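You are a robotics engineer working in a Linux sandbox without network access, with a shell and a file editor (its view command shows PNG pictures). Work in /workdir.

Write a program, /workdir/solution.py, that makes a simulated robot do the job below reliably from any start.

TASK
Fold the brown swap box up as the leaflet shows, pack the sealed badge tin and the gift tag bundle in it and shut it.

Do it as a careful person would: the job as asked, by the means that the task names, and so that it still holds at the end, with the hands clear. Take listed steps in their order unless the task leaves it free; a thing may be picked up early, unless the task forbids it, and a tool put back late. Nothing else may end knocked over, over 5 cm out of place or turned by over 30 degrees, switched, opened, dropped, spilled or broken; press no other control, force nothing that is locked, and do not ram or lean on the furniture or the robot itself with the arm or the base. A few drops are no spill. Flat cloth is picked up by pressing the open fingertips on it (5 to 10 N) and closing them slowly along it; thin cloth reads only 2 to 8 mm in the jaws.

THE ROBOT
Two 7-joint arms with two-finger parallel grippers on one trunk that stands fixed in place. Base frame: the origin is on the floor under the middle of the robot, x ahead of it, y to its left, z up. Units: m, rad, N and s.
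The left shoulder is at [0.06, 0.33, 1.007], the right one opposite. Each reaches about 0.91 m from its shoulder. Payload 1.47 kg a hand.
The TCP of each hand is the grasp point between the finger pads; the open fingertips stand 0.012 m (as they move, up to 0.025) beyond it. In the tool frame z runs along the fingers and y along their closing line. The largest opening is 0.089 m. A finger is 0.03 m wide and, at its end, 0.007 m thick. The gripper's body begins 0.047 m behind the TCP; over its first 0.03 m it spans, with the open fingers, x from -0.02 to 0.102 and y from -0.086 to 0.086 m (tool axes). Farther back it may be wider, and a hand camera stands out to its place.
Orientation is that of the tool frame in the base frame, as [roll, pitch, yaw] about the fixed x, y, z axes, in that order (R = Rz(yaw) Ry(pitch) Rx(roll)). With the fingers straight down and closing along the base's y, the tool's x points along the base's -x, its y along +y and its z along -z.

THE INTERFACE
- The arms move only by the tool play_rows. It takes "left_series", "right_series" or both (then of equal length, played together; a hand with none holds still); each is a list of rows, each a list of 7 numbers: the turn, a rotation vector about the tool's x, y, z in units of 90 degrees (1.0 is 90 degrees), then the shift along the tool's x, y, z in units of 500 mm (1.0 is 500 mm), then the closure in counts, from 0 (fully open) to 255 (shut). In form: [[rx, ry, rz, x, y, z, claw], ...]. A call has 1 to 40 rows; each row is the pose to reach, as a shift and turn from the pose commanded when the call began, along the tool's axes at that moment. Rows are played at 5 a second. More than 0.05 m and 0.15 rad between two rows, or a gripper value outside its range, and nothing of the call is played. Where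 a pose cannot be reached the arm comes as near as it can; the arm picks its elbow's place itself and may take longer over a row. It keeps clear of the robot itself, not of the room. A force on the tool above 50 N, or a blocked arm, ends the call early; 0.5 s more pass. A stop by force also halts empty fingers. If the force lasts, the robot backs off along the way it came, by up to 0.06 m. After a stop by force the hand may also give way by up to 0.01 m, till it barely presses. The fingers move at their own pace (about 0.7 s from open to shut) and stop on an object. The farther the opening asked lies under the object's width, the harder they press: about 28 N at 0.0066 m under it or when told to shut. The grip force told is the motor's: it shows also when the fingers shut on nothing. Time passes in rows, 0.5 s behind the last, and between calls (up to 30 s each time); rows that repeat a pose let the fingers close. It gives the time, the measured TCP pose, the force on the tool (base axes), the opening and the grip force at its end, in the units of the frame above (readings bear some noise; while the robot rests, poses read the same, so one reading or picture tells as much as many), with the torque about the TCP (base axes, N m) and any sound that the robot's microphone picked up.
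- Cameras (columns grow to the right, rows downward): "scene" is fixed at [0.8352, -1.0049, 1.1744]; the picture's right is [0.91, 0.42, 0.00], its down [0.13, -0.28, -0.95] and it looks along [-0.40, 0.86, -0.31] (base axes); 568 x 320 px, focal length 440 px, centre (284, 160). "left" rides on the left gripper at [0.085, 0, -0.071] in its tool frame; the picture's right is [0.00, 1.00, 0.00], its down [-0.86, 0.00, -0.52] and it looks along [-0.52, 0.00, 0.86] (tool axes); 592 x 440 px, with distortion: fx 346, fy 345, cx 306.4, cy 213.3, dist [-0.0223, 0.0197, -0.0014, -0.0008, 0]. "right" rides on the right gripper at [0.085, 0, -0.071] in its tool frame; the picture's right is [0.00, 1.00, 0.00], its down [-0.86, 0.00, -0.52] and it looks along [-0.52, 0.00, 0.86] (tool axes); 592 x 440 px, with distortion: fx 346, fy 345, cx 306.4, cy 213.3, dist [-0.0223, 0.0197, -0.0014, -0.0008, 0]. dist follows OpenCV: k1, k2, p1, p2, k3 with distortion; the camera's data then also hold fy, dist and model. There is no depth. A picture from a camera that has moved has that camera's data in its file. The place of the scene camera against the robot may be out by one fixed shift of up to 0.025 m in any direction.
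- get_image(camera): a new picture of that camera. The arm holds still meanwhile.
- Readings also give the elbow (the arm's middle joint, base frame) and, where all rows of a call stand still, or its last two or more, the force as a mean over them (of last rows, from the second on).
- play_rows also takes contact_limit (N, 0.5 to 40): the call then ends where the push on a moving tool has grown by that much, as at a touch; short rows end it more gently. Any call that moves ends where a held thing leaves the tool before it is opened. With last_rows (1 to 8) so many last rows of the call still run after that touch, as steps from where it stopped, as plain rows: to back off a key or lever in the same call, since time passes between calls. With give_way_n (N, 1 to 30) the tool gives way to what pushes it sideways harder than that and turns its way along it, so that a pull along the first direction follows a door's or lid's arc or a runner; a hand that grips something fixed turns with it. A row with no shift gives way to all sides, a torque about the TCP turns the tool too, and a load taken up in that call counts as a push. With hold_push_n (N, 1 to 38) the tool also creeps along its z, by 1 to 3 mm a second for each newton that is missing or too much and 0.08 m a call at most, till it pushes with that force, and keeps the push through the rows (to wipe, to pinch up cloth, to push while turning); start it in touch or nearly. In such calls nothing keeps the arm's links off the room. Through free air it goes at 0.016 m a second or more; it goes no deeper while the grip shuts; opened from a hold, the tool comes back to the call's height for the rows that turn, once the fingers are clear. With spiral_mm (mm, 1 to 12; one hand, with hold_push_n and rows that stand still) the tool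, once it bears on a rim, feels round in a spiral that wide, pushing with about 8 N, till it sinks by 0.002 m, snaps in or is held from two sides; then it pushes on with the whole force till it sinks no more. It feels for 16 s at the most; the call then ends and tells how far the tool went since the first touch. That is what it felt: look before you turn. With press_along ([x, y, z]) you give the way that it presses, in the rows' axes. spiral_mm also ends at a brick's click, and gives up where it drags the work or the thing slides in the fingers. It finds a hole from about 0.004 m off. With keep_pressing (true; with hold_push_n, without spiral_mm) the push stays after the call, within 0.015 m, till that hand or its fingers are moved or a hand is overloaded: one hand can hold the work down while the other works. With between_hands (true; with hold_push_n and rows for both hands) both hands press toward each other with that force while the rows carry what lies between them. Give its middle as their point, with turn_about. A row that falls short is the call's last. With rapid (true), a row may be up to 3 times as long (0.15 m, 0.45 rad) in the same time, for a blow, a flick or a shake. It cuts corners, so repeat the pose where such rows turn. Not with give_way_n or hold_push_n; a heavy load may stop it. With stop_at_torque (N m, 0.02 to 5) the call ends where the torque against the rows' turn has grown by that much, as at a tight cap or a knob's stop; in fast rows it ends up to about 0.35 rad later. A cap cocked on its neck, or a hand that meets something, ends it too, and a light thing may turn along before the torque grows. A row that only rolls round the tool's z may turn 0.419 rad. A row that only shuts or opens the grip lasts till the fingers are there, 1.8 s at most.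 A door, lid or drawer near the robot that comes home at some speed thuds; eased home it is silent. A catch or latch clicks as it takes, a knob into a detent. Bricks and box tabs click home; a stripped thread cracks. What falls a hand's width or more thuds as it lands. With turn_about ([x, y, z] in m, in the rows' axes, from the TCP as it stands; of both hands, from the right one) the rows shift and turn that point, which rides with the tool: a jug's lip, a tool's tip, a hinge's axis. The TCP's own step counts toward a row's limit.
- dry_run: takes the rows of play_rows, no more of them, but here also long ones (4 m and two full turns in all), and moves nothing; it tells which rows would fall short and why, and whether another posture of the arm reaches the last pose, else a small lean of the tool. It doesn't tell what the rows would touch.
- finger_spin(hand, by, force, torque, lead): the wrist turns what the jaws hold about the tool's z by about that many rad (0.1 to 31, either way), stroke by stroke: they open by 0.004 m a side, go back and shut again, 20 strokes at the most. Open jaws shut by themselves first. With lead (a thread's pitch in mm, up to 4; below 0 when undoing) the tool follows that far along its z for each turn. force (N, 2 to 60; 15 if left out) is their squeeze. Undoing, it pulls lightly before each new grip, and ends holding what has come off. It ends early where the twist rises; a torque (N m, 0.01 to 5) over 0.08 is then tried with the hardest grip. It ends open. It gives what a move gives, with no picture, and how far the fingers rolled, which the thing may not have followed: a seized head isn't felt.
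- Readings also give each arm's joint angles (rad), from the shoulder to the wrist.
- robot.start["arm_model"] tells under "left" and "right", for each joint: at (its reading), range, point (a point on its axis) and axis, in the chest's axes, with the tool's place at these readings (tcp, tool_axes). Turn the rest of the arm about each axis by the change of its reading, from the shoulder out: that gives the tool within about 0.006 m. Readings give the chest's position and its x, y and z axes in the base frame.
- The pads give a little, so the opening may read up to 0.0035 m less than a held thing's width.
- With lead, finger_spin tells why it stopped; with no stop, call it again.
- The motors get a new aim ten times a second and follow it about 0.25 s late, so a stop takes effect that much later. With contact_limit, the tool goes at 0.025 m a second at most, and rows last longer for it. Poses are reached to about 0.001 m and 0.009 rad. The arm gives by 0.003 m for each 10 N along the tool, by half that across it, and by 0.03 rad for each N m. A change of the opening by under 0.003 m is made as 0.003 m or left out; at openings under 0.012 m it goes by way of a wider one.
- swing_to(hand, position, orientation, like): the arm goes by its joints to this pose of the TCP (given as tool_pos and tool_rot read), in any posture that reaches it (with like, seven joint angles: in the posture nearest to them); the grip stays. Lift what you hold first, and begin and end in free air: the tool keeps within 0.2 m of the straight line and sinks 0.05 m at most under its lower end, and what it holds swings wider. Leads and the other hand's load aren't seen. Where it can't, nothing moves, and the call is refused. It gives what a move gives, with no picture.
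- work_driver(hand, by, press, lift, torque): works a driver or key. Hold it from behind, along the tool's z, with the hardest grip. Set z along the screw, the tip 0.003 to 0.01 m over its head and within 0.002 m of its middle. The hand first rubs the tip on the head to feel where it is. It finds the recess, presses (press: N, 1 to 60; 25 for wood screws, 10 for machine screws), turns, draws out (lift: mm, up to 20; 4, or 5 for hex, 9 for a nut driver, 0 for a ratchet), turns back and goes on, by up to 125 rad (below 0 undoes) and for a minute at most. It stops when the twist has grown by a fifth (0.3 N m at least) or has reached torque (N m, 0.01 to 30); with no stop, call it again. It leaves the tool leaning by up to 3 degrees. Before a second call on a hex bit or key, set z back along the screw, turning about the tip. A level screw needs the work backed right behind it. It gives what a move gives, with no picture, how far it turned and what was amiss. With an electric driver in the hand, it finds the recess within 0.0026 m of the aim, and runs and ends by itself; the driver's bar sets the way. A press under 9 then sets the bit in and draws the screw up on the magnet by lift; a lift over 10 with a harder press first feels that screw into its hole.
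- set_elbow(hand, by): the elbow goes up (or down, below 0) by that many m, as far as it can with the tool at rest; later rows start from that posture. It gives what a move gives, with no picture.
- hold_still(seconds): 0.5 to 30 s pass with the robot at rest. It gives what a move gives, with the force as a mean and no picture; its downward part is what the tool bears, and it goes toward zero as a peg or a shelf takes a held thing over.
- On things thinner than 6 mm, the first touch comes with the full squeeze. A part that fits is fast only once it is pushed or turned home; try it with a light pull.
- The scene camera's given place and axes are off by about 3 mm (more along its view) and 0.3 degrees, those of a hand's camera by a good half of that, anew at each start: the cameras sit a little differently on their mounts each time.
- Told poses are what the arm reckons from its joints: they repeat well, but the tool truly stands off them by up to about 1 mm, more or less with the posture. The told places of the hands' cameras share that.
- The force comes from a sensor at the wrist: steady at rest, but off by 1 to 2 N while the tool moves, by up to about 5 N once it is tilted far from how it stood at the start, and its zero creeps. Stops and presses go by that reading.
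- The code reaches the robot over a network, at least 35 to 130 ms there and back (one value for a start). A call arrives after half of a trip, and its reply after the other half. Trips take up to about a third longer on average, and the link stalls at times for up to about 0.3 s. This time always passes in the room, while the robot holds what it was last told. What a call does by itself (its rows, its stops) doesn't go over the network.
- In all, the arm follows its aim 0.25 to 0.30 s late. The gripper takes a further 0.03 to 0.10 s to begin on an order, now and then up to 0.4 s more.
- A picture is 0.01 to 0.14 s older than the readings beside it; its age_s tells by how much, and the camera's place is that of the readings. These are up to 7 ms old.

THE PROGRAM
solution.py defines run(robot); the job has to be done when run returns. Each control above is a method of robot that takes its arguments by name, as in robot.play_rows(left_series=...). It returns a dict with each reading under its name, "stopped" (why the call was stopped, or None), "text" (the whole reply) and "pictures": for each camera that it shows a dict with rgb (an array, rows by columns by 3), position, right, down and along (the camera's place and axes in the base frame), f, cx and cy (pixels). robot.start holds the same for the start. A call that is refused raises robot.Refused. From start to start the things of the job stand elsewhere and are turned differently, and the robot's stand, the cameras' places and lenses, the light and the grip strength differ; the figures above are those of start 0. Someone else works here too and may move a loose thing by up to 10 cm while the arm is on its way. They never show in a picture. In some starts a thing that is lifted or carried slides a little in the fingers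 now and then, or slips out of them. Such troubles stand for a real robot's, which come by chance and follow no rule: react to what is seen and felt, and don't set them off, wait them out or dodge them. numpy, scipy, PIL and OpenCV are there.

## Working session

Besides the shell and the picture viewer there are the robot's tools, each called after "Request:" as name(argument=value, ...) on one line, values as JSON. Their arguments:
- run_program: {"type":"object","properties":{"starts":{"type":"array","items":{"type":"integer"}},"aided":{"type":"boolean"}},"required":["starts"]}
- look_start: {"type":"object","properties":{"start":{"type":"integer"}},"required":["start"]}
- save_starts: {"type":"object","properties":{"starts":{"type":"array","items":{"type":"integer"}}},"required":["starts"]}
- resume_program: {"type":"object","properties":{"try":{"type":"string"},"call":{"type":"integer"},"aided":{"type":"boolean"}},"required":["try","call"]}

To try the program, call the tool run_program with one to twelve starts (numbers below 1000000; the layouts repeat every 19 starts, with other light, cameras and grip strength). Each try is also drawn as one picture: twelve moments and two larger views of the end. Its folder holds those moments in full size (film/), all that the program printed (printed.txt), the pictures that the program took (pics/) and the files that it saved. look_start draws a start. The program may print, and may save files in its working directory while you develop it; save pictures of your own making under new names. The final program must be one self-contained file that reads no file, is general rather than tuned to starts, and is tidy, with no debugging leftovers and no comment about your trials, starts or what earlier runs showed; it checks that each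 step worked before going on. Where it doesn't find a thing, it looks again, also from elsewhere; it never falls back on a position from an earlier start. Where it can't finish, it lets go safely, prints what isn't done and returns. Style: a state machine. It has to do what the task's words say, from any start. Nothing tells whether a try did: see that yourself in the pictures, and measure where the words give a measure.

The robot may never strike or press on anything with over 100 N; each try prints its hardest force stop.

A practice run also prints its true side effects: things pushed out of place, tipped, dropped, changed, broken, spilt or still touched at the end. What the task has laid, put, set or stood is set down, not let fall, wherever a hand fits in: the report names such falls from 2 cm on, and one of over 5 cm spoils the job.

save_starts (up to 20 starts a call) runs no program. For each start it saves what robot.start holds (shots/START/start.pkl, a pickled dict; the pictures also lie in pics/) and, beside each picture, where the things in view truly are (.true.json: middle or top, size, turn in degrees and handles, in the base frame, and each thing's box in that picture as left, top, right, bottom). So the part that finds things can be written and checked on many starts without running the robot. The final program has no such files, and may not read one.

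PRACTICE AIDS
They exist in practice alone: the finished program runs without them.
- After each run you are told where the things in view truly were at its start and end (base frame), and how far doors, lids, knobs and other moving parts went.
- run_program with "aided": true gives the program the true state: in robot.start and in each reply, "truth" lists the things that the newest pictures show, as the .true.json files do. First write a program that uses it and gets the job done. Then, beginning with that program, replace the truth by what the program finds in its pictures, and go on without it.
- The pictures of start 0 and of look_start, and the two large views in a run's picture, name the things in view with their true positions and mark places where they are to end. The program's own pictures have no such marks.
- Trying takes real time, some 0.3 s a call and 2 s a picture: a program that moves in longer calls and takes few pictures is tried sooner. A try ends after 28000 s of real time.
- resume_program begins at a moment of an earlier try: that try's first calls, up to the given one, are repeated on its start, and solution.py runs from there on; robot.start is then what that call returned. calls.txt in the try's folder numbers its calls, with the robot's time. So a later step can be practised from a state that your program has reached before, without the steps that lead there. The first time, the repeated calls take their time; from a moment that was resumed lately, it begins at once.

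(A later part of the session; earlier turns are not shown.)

Request:
run_program(starts=[10,16,8], aided=true)

```text
start 10: the program ran to its end; ended at 1179 s after 580 calls; force stops 0; side effects: swap box on the floor; picture: runs/060_start10/film.png
truly, at the start (base frame, m): brown swap box middle [0.553, 0.015, 0.736], turned -22.0 degrees; sealed badge tin middle [0.817, 0.031, 0.743], turned -119.0 degrees; brown swap box inside top [0.554, 0.016, 0.738], turned -22.0 degrees; gift tag bundle middle [0.451, 0.208, 0.743], turned -78.0 degrees; brown swap box left lid wing middle [0.544, 0.228, 0.736], turned to 0.0 degrees (shut 90.0, open 0.0); brown swap box left back ear middle [0.499, 0.142, 0.736], turned to 0.0 degrees (shut 90.0, open 0.0); brown swap box inner wall middle [0.498, -0.122, 0.736], turned to 0.0 degrees (shut 90.0, open 0.0); brown swap box wall top middle [0.507, -0.099, 0.736], turned to 0.0 degrees (shut 90.0, open 0.0); brown swap box front wall middle [0.517, -0.076, 0.736], turned to -0.0 degrees (shut 90.0, open 0.0); brown swap box lid middle [0.625, 0.192, 0.736], turned to 0.0 degrees (shut 90.0, open 0.0); brown swap box lid flap middle [0.658, 0.274, 0.736], turned to 0.0 degrees (shut 90.0, open 0.0); brown swap box left front ear middle [0.425, -0.042, 0.736], turned to -0.0 degrees (shut 90.0, open 0.0); brown swap box back wall middle [0.59, 0.106, 0.736], turned to -0.0 degrees (shut 90.0, open 0.0); brown swap box right front ear middle [0.607, -0.115, 0.736], turned to -0.0 degrees (shut 90.0, open 0.0); brown swap box left side middle [0.462, 0.051, 0.736], turned to 0.0 degrees (shut 90.0, open 0.0); tape measure case middle [0.319, 0.007, 0.771], turned -30.0 degrees
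truly, at the end (base frame, m): brown swap box middle [0.051, -0.567, 0.002], turned -55.0 degrees; sealed badge tin middle [0.817, 0.031, 0.743], turned -119.0 degrees; brown swap box inside top [0.053, -0.566, 0.003], turned -55.0 degrees; gift tag bundle middle [0.635, -0.331, 0.743], turned 180.0 degrees
truly, parts that move: brown swap box left lid wing turns from 90 (shut) to 0 (open) degrees: 0 at the start, 0 to 0 on the way, 0 at the end; brown swap box left back ear turns from 90 (shut) to 0 (open) degrees: 0 at the start, -16.2 to 93.3 on the way, 49.4 at the end; brown swap box inner wall turns from 90 (shut) to 0 (open) degrees: 0 at the start, 0 to 113.9 on the way, 113.9 at the end; brown swap box wall top turns from 90 (shut) to 0 (open) degrees: 0 at the start, 0 to 69.7 on the way, 56.6 at the end; brown swap box front wall turns from 90 (shut) to 0 (open) degrees: -0 at the start, -0.1 to 90.7 on the way, 89.7 at the end; brown swap box lid turns from 90 (shut) to 0 (open) degrees: 0 at the start, -1.6 to 0 on the way, -1.6 at the end; brown swap box lid flap turns from 90 (shut) to 0 (open) degrees: 0 at the start, 0 to 0 on the way, 0 at the end; brown swap box left front ear turns from 90 (shut) to 0 (open) degrees: -0 at the start, -16.3 to 90.1 on the way, 89.6 at the end
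 [0, 1, 5] S-=89 S+=86 FE-=85 FE+=80 BE-=88 BE+=87 FW=36
[534]     press 10 dz -3.9 Fz 7 S-=92 S+=91 FE-=88 FE+=87
[536]   see r64 m=0.98 err(-1.3,0.1,0.0) FE- 76/88 FE+ 69/88
[541]     r raise [1, -2, 1] BE-=91 FW=90
[542]     r bend [-3, -4, 14] FE+=90 BE+=90 WT=63 IW=32 off(-2,-2,-0)
[543]     r leave [0, 0, 0] FW=51 WT=30 IW=24 off(-2,-2,-0)
[547]   see r65 m=0.93 err(-1.9,0.1,0.1) FE- 76/90 FE+ 70/90 FW 56/51 IW 22/24
[552]     r roll [-2, 0, 5] FW=90 WT=69 IW=53
[553]     r pinch [-2, 0, 9] IW=110
[555]    * left hand out of reach, approached as far as the arm can: row 14 (row 14: the arm would meet the robot's body; short by 0.004 m and 0.087 rad)
Trying to roll the inner wall in: left hand out of reach, approached as far as the arm can: row 14 (row 14: the arm would meet the robot's body; short by 0.004 m and 0.087 rad)
[555] == recover BE-=77 BE+=75
[556]    * left hand out of reach, approached as far as the arm can: row 1 (row 1: the arm would meet the robot's body; short by 0.021 m and 0.0 rad)
Trying to roll the inner wall in: left hand out of reach, approached as far as the arm can: row 1 (row 1: the arm would meet the robot's body; short by 0.021 m and 0.0 rad)
[556] == recover 
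[557]    * left hand out of reach, approached as far as the arm can: row 1 (row 1: the arm would meet the robot's body; short by 0.019 m and 0.0 rad)
Trying to roll the inner wall in: left hand out of reach, approached as far as the arm can: row 1 (row 1: the arm would meet the robot's body; short by 0.019 m and 0.0 rad)
[557] == recover S+=88
[561]    * heard: thud, thud
[568]   see l66+r67 m=0.00 err(-193.1,731.4,74.1) BE- 78/49 FW 90/90 WT 86/57 IW 94/114
Trying to roll the inner wall in: the box does not look as it should
[568] == recover S-=88 BE-=49 WT=57 IW=114 off(-193,731,74)
[573]   see r68+l69 m=0.00 err(-193.1,731.4,74.1) BE- 78/49 FW 90/90 WT 86/57 IW 94/114
Trying to roll the inner wall in: the box does not look as it should
[573] == recover off(-193,731,74)
[578]   see l70+r71 m=0.00 err(-193.1,731.4,74.1) BE- 78/49 FW 90/90 WT 86/57 IW 94/114
Trying to roll the inner wall in: the box does not look as it should
[578] == recover off(-193,731,74)
[578] == finish off(-193,731,74)
Not done: roll the inner wall in; press the tabs home; raise the back wall; fold the left wing; fold the right wing; fold the flap; pack the tags; pack the tin; shut the lid.
[579] final S-=88 S+=87 FE-=90 FE+=90 BE-=49 BE+=74 FW=90 WT=57 IW=114 BW=-2 LID=-2 W-=0 W+=0 FL=0 t=1179

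start 16: the program ran to its end; ended at 107 s after 49 calls; force stops 0; side effects: none; picture: runs/060_start16/film.png
truly, at the start (base frame, m): brown swap box middle [0.438, -0.284, 0.737], turned -169.0 degrees; sealed badge tin middle [0.686, -0.62, 0.743], turned 162.0 degrees; brown swap box inside top [0.438, -0.285, 0.738], turned -169.0 degrees; gift tag bundle middle [0.619, -0.182, 0.743], turned -92.0 degrees; brown swap box inner wall middle [0.41, -0.138, 0.737], turned to 0.0 degrees (shut 90.0, open 0.0); brown swap box wall top middle [0.415, -0.163, 0.737], turned to -0.0 degrees (shut 90.0, open 0.0); brown swap box left front ear middle [0.515, -0.167, 0.737], turned to -0.0 degrees (shut 90.0, open 0.0); brown swap box front wall middle [0.419, -0.187, 0.737], turned to -0.2 degrees (shut 90.0, open 0.0); brown swap box right lid wing middle [0.388, -0.491, 0.737], turned to 0.0 degrees (shut 90.0, open 0.0); brown swap box right back ear middle [0.36, -0.398, 0.737], turned to 0.0 degrees (shut 90.0, open 0.0); brown swap box lid middle [0.474, -0.471, 0.737], turned to 0.0 degrees (shut 90.0, open 0.0); brown swap box lid flap middle [0.49, -0.558, 0.737], turned to 0.1 degrees (shut 90.0, open 0.0); brown swap box right front ear middle [0.323, -0.203, 0.737], turned to -0.0 degrees (shut 90.0, open 0.0); felt pen middle [0.544, -0.716, 0.86], turned -91.0 degrees; tape measure case middle [0.28, -0.221, 0.771], turned -75.0 degrees; brown swap box back wall middle [0.456, -0.38, 0.737], turned to 0.0 degrees (shut 90.0, open 0.0)
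truly, at the end (base frame, m): brown swap box middle [0.438, -0.284, 0.737], turned -169.0 degrees; sealed badge tin middle [0.686, -0.62, 0.743], turned 162.0 degrees; brown swap box inside top [0.438, -0.285, 0.738], turned -169.0 degrees; gift tag bundle middle [0.619, -0.182, 0.743], turned -92.0 degrees; brown swap box right lid wing middle [0.388, -0.491, 0.737], turned to 0.0 degrees (shut 90.0, open 0.0); felt pen middle [0.544, -0.716, 0.86], turned -91.0 degrees; felt pen middle [0.534, -0.768, 0.86], turned -90.0 degrees; brown swap box right back ear middle [0.36, -0.398, 0.737], turned to 0.0 degrees (shut 90.0, open 0.0); brown swap box lid flap middle [0.49, -0.558, 0.737], turned to 0.1 degrees (shut 90.0, open 0.0); brown swap box lid middle [0.474, -0.471, 0.737], turned to 0.0 degrees (shut 90.0, open 0.0)
truly, parts that move: brown swap box inner wall turns from 90 (shut) to 0 (open) degrees: 0 at the start, 0 to 0 on the way, 0 at the end; brown swap box wall top turns from 90 (shut) to 0 (open) degrees: -0 at the start, -0 to -0 on the way, -0 at the end; brown swap box left front ear turns from 90 (shut) to 0 (open) degrees: -0 at the start, -0 to -0 on the way, -0 at the end; brown swap box front wall turns from 90 (shut) to 0 (open) degrees: -0.2 at the start, -0.2 to -0.2 on the way, -0.2 at the end; brown swap box right lid wing turns from 90 (shut) to 0 (open) degrees: 0 at the start, 0 to 0 on the way, 0 at the end; brown swap box right back ear turns from 90 (shut) to 0 (open) degrees: 0 at the start, 0 to 0 on the way, 0 at the end; brown swap box lid turns from 90 (shut) to 0 (open) degrees: 0 at the start, 0 to 0 on the way, 0 at the end; brown swap box lid flap turns from 90 (shut) to 0 (open) degrees: 0.1 at the start, 0.1 to 0.1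 on the way, 0.1 at the end
Trying to fold the left side up: swing_to was refused: it found no way there; nothing moved
[7] == recover 
Trying to fold the left side up: swing_to was refused: it found no way there; nothing moved
[14] == recover 
Trying to fold the left side up: swing_to was refused: it found no way there; nothing moved
[21] == recover 
Trying to fold the left side up: swing_to was refused: it found no way there; nothing moved
[28] == recover 
Trying to fold the left side up: swing_to was refused: it found no way there; nothing moved
[35] == recover 
Trying to fold the left side up: swing_to was refused: it found no way there; nothing moved
[42] == recover 
[42] == finish 
Not done: fold the left side up; fold the right side up; fold the front ears in; fold the back ears in; raise the front wall; roll the inner wall in; press the tabs home; raise the back wall; fold the left wing; fold the right wing; fold the flap; pack the tags; pack the tin; shut the lid.
[43] final S-=-0 S+=-0 FE-=-0 FE+=-0 BE-=0 BE+=0 FW=-0 WT=-0 IW=0 BW=0 LID=0 W-=0 W+=0 FL=0 t=107

start 8: the program ran to its end; ended at 733 s after 371 calls; force stops 0; side effects: swap box front is still touched; swap box inner is still touched; picture: runs/060_start8/film.png
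truly, at the start (base frame, m): brown swap box middle [0.525, 0.1, 0.736], turned -39.0 degrees; sealed badge tin middle [0.788, -0.113, 0.743], turned 87.0 degrees; brown swap box inside top [0.526, 0.102, 0.738], turned -39.0 degrees; gift tag bundle middle [0.622, 0.253, 0.746], turned -51.0 degrees; brown swap box left back ear middle [0.51, 0.238, 0.737], turned to 0.0 degrees (shut 90.0, open 0.0); brown swap box left lid wing middle [0.578, 0.307, 0.736], turned to 0.0 degrees (shut 90.0, open 0.0); brown swap box left side middle [0.449, 0.162, 0.736], turned to 0.0 degrees (shut 90.0, open 0.0); brown swap box back wall middle [0.587, 0.177, 0.736], turned to -0.0 degrees (shut 90.0, open 0.0); brown swap box lid middle [0.645, 0.249, 0.736], turned to 0.0 degrees (shut 90.0, open 0.0); brown swap box left front ear middle [0.386, 0.084, 0.736], turned to 0.0 degrees (shut 90.0, open 0.0); brown swap box lid flap middle [0.701, 0.318, 0.736], turned to 0.0 degrees (shut 90.0, open 0.0); brown swap box front wall middle [0.463, 0.024, 0.736], turned to -0.0 degrees (shut 90.0, open 0.0); brown swap box right lid wing middle [0.716, 0.196, 0.736], turned to 0.0 degrees (shut 90.0, open 0.0); brown swap box right back ear middle [0.662, 0.115, 0.736], turned to 0.0 degrees (shut 90.0, open 0.0); tape measure case middle [0.319, 0.007, 0.771], turned -30.0 degrees; brown swap box wall top middle [0.447, 0.005, 0.736], turned to 0.0 degrees (shut 90.0, open 0.0)
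truly, at the end (base frame, m): brown swap box middle [0.557, 0.089, 0.736], turned 17.0 degrees; sealed badge tin middle [0.788, -0.113, 0.743], turned 87.0 degrees; brown swap box inside top [0.556, 0.091, 0.738], turned 17.0 degrees; gift tag bundle middle [0.561, -0.228, 0.743], turned 30.0 degrees; brown swap box right front ear middle [0.626, 0.033, 0.759], turned to 89.7 degrees (shut 90.0, open 0.0); brown swap box wall top middle [0.578, 0.018, 0.781], turned to 71.6 degrees (shut 90.0, open 0.0); brown swap box inner wall middle [0.576, 0.024, 0.761], turned to 102.0 degrees (shut 90.0, open 0.0); brown swap box front wall middle [0.579, 0.016, 0.758], turned to 89.3 degrees (shut 90.0, open 0.0); brown swap box right side middle [0.631, 0.111, 0.758], turned to 87.9 degrees (shut 90.0, open 0.0); brown swap box left front ear middle [0.53, 0.004, 0.759], turned to 89.7 degrees (shut 90.0, open 0.0); brown swap box left side middle [0.483, 0.067, 0.758], turned to 88.0 degrees (shut 90.0, open 0.0); brown swap box left back ear middle [0.483, 0.149, 0.759], turned to 76.4 degrees (shut 90.0, open 0.0); brown swap box right back ear middle [0.585, 0.181, 0.759], turned to 74.6 degrees (shut 90.0, open 0.0); brown swap box back wall middle [0.528, 0.183, 0.737], turned to -0.0 degrees (shut 90.0, open 0.0); tape measure case middle [0.319, 0.007, 0.771], turned -30.0 degrees; brown swap box left lid wing middle [0.416, 0.249, 0.737], turned to 0.1 degrees (shut 90.0, open 0.0)
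truly, parts that move: brown swap box left back ear turns from 90 (shut) to 0 (open) degrees: 0 at the start, -16.2 to 92.7 on the way, 76.4 at the end; brown swap box left lid wing turns from 90 (shut) to 0 (open) degrees: 0 at the start, 0 to 0.1 on the way, 0.1 at the end; brown swap box left side turns from 90 (shut) to 0 (open) degrees: 0 at the start, 0 to 142.7 on the way, 88 at the end; brown swap box back wall turns from 90 (shut) to 0 (open) degrees: -0 at the start, -0 to 0.3 on the way, -0 at the end; brown swap box lid turns from 90 (shut) to 0 (open) degrees: 0 at the start, -0.1 to 0 on the way, -0 at the end; brown swap box left front ear turns from 90 (shut) to 0 (open) degrees: 0 at the start, -16.2 to 90.1 on the way, 89.7 at the end; brown swap box lid flap turns from 90 (shut) to 0 (open) degrees: 0 at the start, 0 to 0 on the way, 0 at the end; brown swap box front wall turns from 90 (shut) to 0 (open) degrees: -0 at the start, -0.1 to 90.6 on the way, 89.3 at the end
ort by 0.027 m and 0.0 rad)
[363] == recover 
[364]    * left hand out of reach, approached as far as the arm can: row 1 (row 1: the arm would meet the other arm; short by 0.027 m and 0.0 rad)
Trying to roll the inner wall in: left hand out of reach, approached as far as the arm can: row 1 (row 1: the arm would meet the other arm; short by 0.027 m and 0.0 rad)
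[364] == recover 
[365]    * left hand out of reach, approached as far as the arm can: row 1 (row 1: the arm would meet the other arm; short by 0.027 m and 0.0 rad)
Trying to roll the inner wall in: left hand out of reach, approached as far as the arm can: row 1 (row 1: the arm would meet the other arm; short by 0.027 m and 0.0 rad)
[365] == recover 
[366]    * left hand out of reach, approached as far as the arm can: row 1 (row 1: the arm would meet the other arm; short by 0.027 m and 0.0 rad)
Trying to roll the inner wall in: left hand out of reach, approached as far as the arm can: row 1 (row 1: the arm would meet the other arm; short by 0.027 m and 0.0 rad)
[366] == recover 
[367]    * left hand out of reach, approached as far as the arm can: row 1 (row 1: the arm would meet the other arm; short by 0.027 m and 0.0 rad)
Trying to roll the inner wall in: left hand out of reach, approached as far as the arm can: row 1 (row 1: the arm would meet the other arm; short by 0.027 m and 0.0 rad)
[367] == recover 
[368]    * left hand out of reach, approached as far as the arm can: row 1 (row 1: the arm would meet the other arm; short by 0.027 m and 0.0 rad)
Trying to roll the inner wall in: left hand out of reach, approached as far as the arm can: row 1 (row 1: the arm would meet the other arm; short by 0.027 m and 0.0 rad)
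[368] == recover 
[369]    * left hand out of reach, approached as far as the arm can: row 1 (row 1: the arm would meet the other arm; short by 0.027 m and 0.0 rad)
Trying to roll the inner wall in: left hand out of reach, approached as far as the arm can: row 1 (row 1: the arm would meet the other arm; short by 0.027 m and 0.0 rad)
[369] == recover 
[369] == finish 
[370]    * left hand out of reach, approached as far as the arm can: row 1 (row 1: the arm would meet the other arm; short by 0.016 m and 0.0 rad)
Not done: roll the inner wall in; press the tabs home; raise the back wall; fold the left wing; fold the right wing; fold the flap; pack the tags; pack the tin; shut the lid.
[370] final S-=88 S+=88 FE-=90 FE+=90 BE-=76 BE+=75 FW=89 WT=72 IW=102 BW=-0 LID=-0 W-=0 W+=0 FL=0 t=733
```

```bash
cd /workdir; ls -d runs/06*; cut -c1-150 runs/060_start10/printed.txt | head -120
```

```text
runs/060_start10
runs/060_start16
runs/060_start8
[14] survey m=0.96 (0.553,0.015,338) [-0.6  0.3]
[14]   transfer tags right tilt 0 cost 5.9 [0.45  0.209] 102 -> [ 0.635 -0.325] 0
Trying to fold the left side up: the fingers missed the tags
[21] == recover 
[29]   see r8+l9 m=0.93 err(-0.9,0.2,0.2)
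[29]   transfer tags right tilt 0 cost 6.0 [0.398 0.193] 103 -> [ 0.635 -0.325] 0
Trying to fold the left side up: swing_to was refused: it found no way there; nothing moved
[30] == recover 
[35]   see l10+r11 m=0.96 err(-0.7,-0.0,0.3)
[35]   transfer tags right tilt 0 cost 6.0 [0.398 0.193] 103 -> [ 0.635 -0.325] 0
[49]     done tags err(0,6) tilt 0
[56]   see r14+l15 m=0.95 err(-0.7,0.2,0.3)
[56]   drag (0.553,0.015,338) -> (0.510,-0.035,7)
[77]   see l16+r17 m=0.95 err(-1.2,-0.4,0.2)
[77] == fold the left side up  t=165
[85]   see l19 m=0.99 err(-1.0,0.0,0.2)
[103]     edge 51 S-=21 off(-11,-1,2)
[107]   see l20 m=0.98 err(-1.7,0.3,0.3) S- 25/21
[112]     l sweep [-8, 2, 12] S-=143 FE-=-16 BE-=-16
[113]     l return [0, 0, 0] S-=72 FE-=-4 BE-=-4
[124]   see l21+r22 m=0.98 err(-1.0,-0.1,0.2) S- 68/72
[124]   drag (0.530,-0.009,-10) -> (0.510,-0.035,7)
[146]   see l23+r24 m=0.97 err(-1.5,-0.4,0.3)
[146]   drag (0.510,-0.028,-1) -> (0.510,-0.035,7)
[168]   see l25+r26 m=0.97 err(-1.2,-0.3,0.4)
[168]   drag (0.510,-0.031,2) -> (0.510,-0.035,7)
[190]   see l27+r28 m=0.96 err(-1.2,-0.4,0.4)
[190] == fold the right side up  t=387
[199]   see r30 m=0.96 err(-1.4,-0.5,0.4)
[217]     edge 55 S+=25 off(1,1,2)
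[221]   see r31 m=0.96 err(-0.5,-0.7,0.5) S+ 26/25
[226]     r sweep [3, -1, 10] S+=138 FE+=-7 BE+=-7
[227]     r return [0, 0, 0] S+=71 FE+=-0 BE+=-0
[238]   see l32+r33 m=0.96 err(-1.4,-0.3,0.4) S+ 71/71
[238]   drag (0.509,-0.034,0) -> (0.510,-0.035,7)
[260]   see l34+r35 m=0.96 err(-1.2,-0.2,0.2)
[260]   drag (0.510,-0.034,1) -> (0.510,-0.035,7)
[282]   see l36+r37 m=0.97 err(-1.3,-0.3,0.1)
[282]   drag (0.510,-0.034,1) -> (0.510,-0.035,7)
[304]   see l38+r39 m=0.97 err(-1.3,-0.0,0.1)
[304]   drag (0.511,-0.033,2) -> (0.510,-0.035,7)
[326]   see l40+r41 m=0.96 err(-1.3,-0.4,0.5)
[326] == fold the front ears in  t=661
[335]   see r43 m=0.97 err(-0.8,-0.5,0.7)
[340]     r sweep [0, 0, 0] S-=66 FE-=75
[346]     r sweep [0, 0, 0] S+=66 FE+=72
[358]   see l44+r45 m=0.96 err(-1.6,-0.4,0.4) FE- 79/75 FE+ 72/72
[358] == fold the back ears in  t=727
[366]   see l47 m=0.96 err(-2.3,-0.1,0.1)
[371]     l sweep [-1, 0, 0] BE-=77 off(-3,-0,0)
[372]     l leave [0, 0, 0] off(-3,-0,0)
[377]     l sweep [-1, 0, 0] BE+=75 off(-3,-0,0)
[378]     l leave [-1, 0, 0] off(-3,-0,0)
[389]   see l48+r49 m=0.98 err(-1.6,-0.3,0.2) BE- 81/77 BE+ 75/75
[389] == raise the front wall  t=790
[398]   see r51 m=0.99 err(-1.1,-0.2,0.3)
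[417]     edge 61 WT=3 IW=23 off(-3,-1,1)
[421]   see r52 m=0.99 err(-1.2,-0.3,0.1) IW 23/23
[426]     r grip [1, 3, 0] FW=8 WT=11 IW=43
[427]     pinch 3.2 
[428]     r swing [1, 4, -7] FW=55 WT=3 IW=22 off(-2,2,0)
[429]     r leave [0, 0, 0] FW=41 off(-2,2,0)
[440]   see l53+r54 m=0.97 err(-1.2,0.0,0.5) FW 41/40 IW 19/20
[440]   drag (0.514,-0.034,2) -> (0.540,0.010,21)
[462]   see l55+r56 m=0.99 err(-1.1,0.1,0.1)
[462]   drag (0.528,-0.000,12) -> (0.540,0.010,21)
[484]   see l57+r58 m=0.99 err(-1.3,0.5,0.2)
[484]   drag (0.534,0.007,16) -> (0.540,0.010,21)
[506]   see l59+r60 m=1.00 err(-1.2,0.3,0.1)
[506]   drag (0.537,0.009,18) -> (0.540,0.010,21)
[528]   see l61+r62 m=0.99 err(-1.2,0.1,-0.0)
[528] == roll the inner wall in  t=1068
[533]     l down [0, 1, 5] S-=89 S+=86 FE-=85 FE+=80 BE-=88 BE+=87 FW=36
[534]     press 10 dz -3.9 Fz 7 S-=92 S+=91 FE-=88 FE+=87
[536]   see r64 m=0.98 err(-1.3,0.1,0.0) FE- 76/88 FE+ 69/88
[541]     r raise [1, -2, 1] BE-=91 FW=90
[542]     r bend [-3, -4, 14] FE+=90 BE+=90 WT=63 IW=32 off(-2,-2,-0)
[543]     r leave [0, 0, 0] FW=51 WT=30 IW=24 off(-2,-2,-0)
[547]   see r65 m=0.93 err(-1.9,0.1,0.1) FE- 76/90 FE+ 70/90 FW 56/51 IW 22/24
[552]     r roll [-2, 0, 5] FW=90 WT=69 IW=53
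[553]     r pinch [-2, 0, 9] IW=110
[555]    * left hand out of reach, approached as far as the arm can: row 14 (row 14: the arm would meet the robot's body; short by 0.004 m and 0.087 r
Trying to roll the inner wall in: left hand out of reach, approached as far as the arm can: row 14 (row 14: the arm would meet the robot's body; short
[555] == recover BE-=77 BE+=75
[556]    * left hand out of reach, approached as far as the arm can: row 1 (row 1: the arm would meet the robot's body; short by 0.021 m and 0.0 rad)
Trying to roll the inner wall in: left hand out of reach, approached as far as the arm can: row 1 (row 1: the arm would meet the robot's body; short b
[556] == recover 
[557]    * left hand out of reach, approached as far as the arm can: row 1 (row 1: the arm would meet the robot's body; short by 0.019 m and 0.0 rad)
Trying to roll the inner wall in: left hand out of reach, approached as far as the arm can: row 1 (row 1: the arm would meet the robot's body; short b
[557] == recover S+=88
[561]    * heard: thud, thud
[568]   see l66+r67 m=0.00 err(-193.1,731.4,74.1) BE- 78/49 FW 90/90 WT 86/57 IW 94/114
Trying to roll the inner wall in: the box does not look as it should
[568] == recover S-=88 BE-=49 WT=57 IW=114 off(-193,731,74)
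[573]   see r68+l69 m=0.00 err(-193.1,731.4,74.1) BE- 78/49 FW 90/90 WT 86/57 IW 94/114
Trying to roll the inner wall in: the box does not look as it should
[573] == recover off(-193,731,74)
[578]   see l70+r71 m=0.00 err(-193.1,731.4,74.1) BE- 78/49 FW 90/90 WT 86/57 IW 94/114
Trying to roll the inner wall in: the box does not look as it should
[578] == recover off(-193,731,74)
[578] == finish off(-193,731,74)
Not done: roll the inner wall in; press the tabs home; raise the back wall; fold the left wing; fold the right wing; fold the flap; pack the tags; pac
[579] final S-=88 S+=87 FE-=90 FE+=90 BE-=49 BE+=74 FW=90 WT=57 IW=114 BW=-2 LID=-2 W-=0 W+=0 FL=0 t=1179
```

```bash
cd /workdir; sed -n '/roll the inner/,$p' runs/060_start8/printed.txt | cut -c1-190 | head -22; grep -E "drag|cost|Trying|transfer" runs/060_start8/printed.txt | cut -c1-150| head -12; head -9 runs/060_start16/calls.txt; ls runs/060_start8/film | tr '\n' ' '
```

```text
[334] == roll the inner wall in  t=662
[334]     cost 7 3l:down{roll: 7}
[339]     l down [-1, 1, 5] S-=90 S+=85 FE-=85 FE+=80 BE-=86 BE+=86 FW=37 off(-1,2,0)
[340]     press 10 dz -3.1 Fz 6 S+=91 FE-=88 FE+=87 off(-1,2,0)
[342]   see r44 m=0.96 err(-0.9,-0.2,-0.1) FE+ 68/88
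[347]     r raise [0, -3, 1] FE+=90 BE-=89 FW=90 IW=20
[348]     r bend [-2, -3, 13] BE-=92 BE+=92 WT=60 IW=30 off(-2,-3,-1)
[349]     r leave [0, 1, 0] FW=51 WT=28 IW=20 off(-2,-3,-1)
[353]   see r45 m=0.95 err(-1.3,-0.0,-0.2) FE- 81/90 FE+ 68/90 FW 53/51 IW 22/20
[358]     r roll [-2, 0, 5] FW=89 WT=73 IW=46
[359]     r pinch [0, 0, 7] IW=102
[361]    * left hand out of reach, approached as far as the arm can: row 10 (row 10: the arm would meet the other arm; short by 0.012 m and 0.0 rad)
Trying to roll the inner wall in: left hand out of reach, approached as far as the arm can: row 10 (row 10: the arm would meet the other arm; short by 0.012 m and 0.0 rad)
[361] == recover S+=88 BE-=76 BE+=75
[362]    * left hand out of reach, approached as far as the arm can: row 1 (row 1: the arm would meet the other arm; short by 0.027 m and 0.0 rad)
Trying to roll the inner wall in: left hand out of reach, approached as far as the arm can: row 1 (row 1: the arm would meet the other arm; short by 0.027 m and 0.0 rad)
[362] == recover 
[363]    * left hand out of reach, approached as far as the arm can: row 1 (row 1: the arm would meet the other arm; short by 0.027 m and 0.0 rad)
Trying to roll the inner wall in: left hand out of reach, approached as far as the arm can: row 1 (row 1: the arm would meet the other arm; short by 0.027 m and 0.0 rad)
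[363] == recover 
[364]    * left hand out of reach, approached as far as the arm can: row 1 (row 1: the arm would meet the other arm; short by 0.027 m and 0.0 rad)
Trying to roll the inner wall in: left hand out of reach, approached as far as the arm can: row 1 (row 1: the arm would meet the other arm; short by 0.027 m and 0.0 rad)
[14]   transfer tags left tilt 15 cost 6.3 [0.623 0.255] 129 -> [ 0.56  -0.225] 210
[36]   drag (0.524,0.101,321) -> (0.555,0.085,21)
Trying to fold the left side up: swing_to was refused: it found no way there; nothing moved
[61]   drag (0.537,0.092,-1) -> (0.555,0.085,21)
[290]   drag (0.556,0.088,14) -> (0.555,0.085,21)
[312]   drag (0.556,0.088,15) -> (0.555,0.085,21)
[334]     cost 7 3l:down{roll: 7}
Trying to roll the inner wall in: left hand out of reach, approached as far as the arm can: row 10 (row 10: the arm would meet the other arm; short by
Trying to roll the inner wall in: left hand out of reach, approached as far as the arm can: row 1 (row 1: the arm would meet the other arm; short by 0
Trying to roll the inner wall in: left hand out of reach, approached as far as the arm can: row 1 (row 1: the arm would meet the other arm; short by 0
Trying to roll the inner wall in: left hand out of reach, approached as far as the arm can: row 1 (row 1: the arm would meet the other arm; short by 0
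Trying to roll the inner wall in: left hand out of reach, approached as far as the arm can: row 1 (row 1: the arm would meet the other arm; short by 0
1 4.3 s swing_to
2 4.4 s get_image
3 10.3 s swing_to
4 10.4 s get_image
5 15.9 s swing_to
6 19.6 s swing_to
7 19.8 s get_image
8 23.7 s swing_to
9 23.8 s get_image
00_0s.png 01_24s.png 02_65s.png 03_91s.png 04_120s.png 05_173s.png 06_215s.png 07_302s.png 08_378s.png 09_473s.png 10_659s.png 11_733s.png 
```

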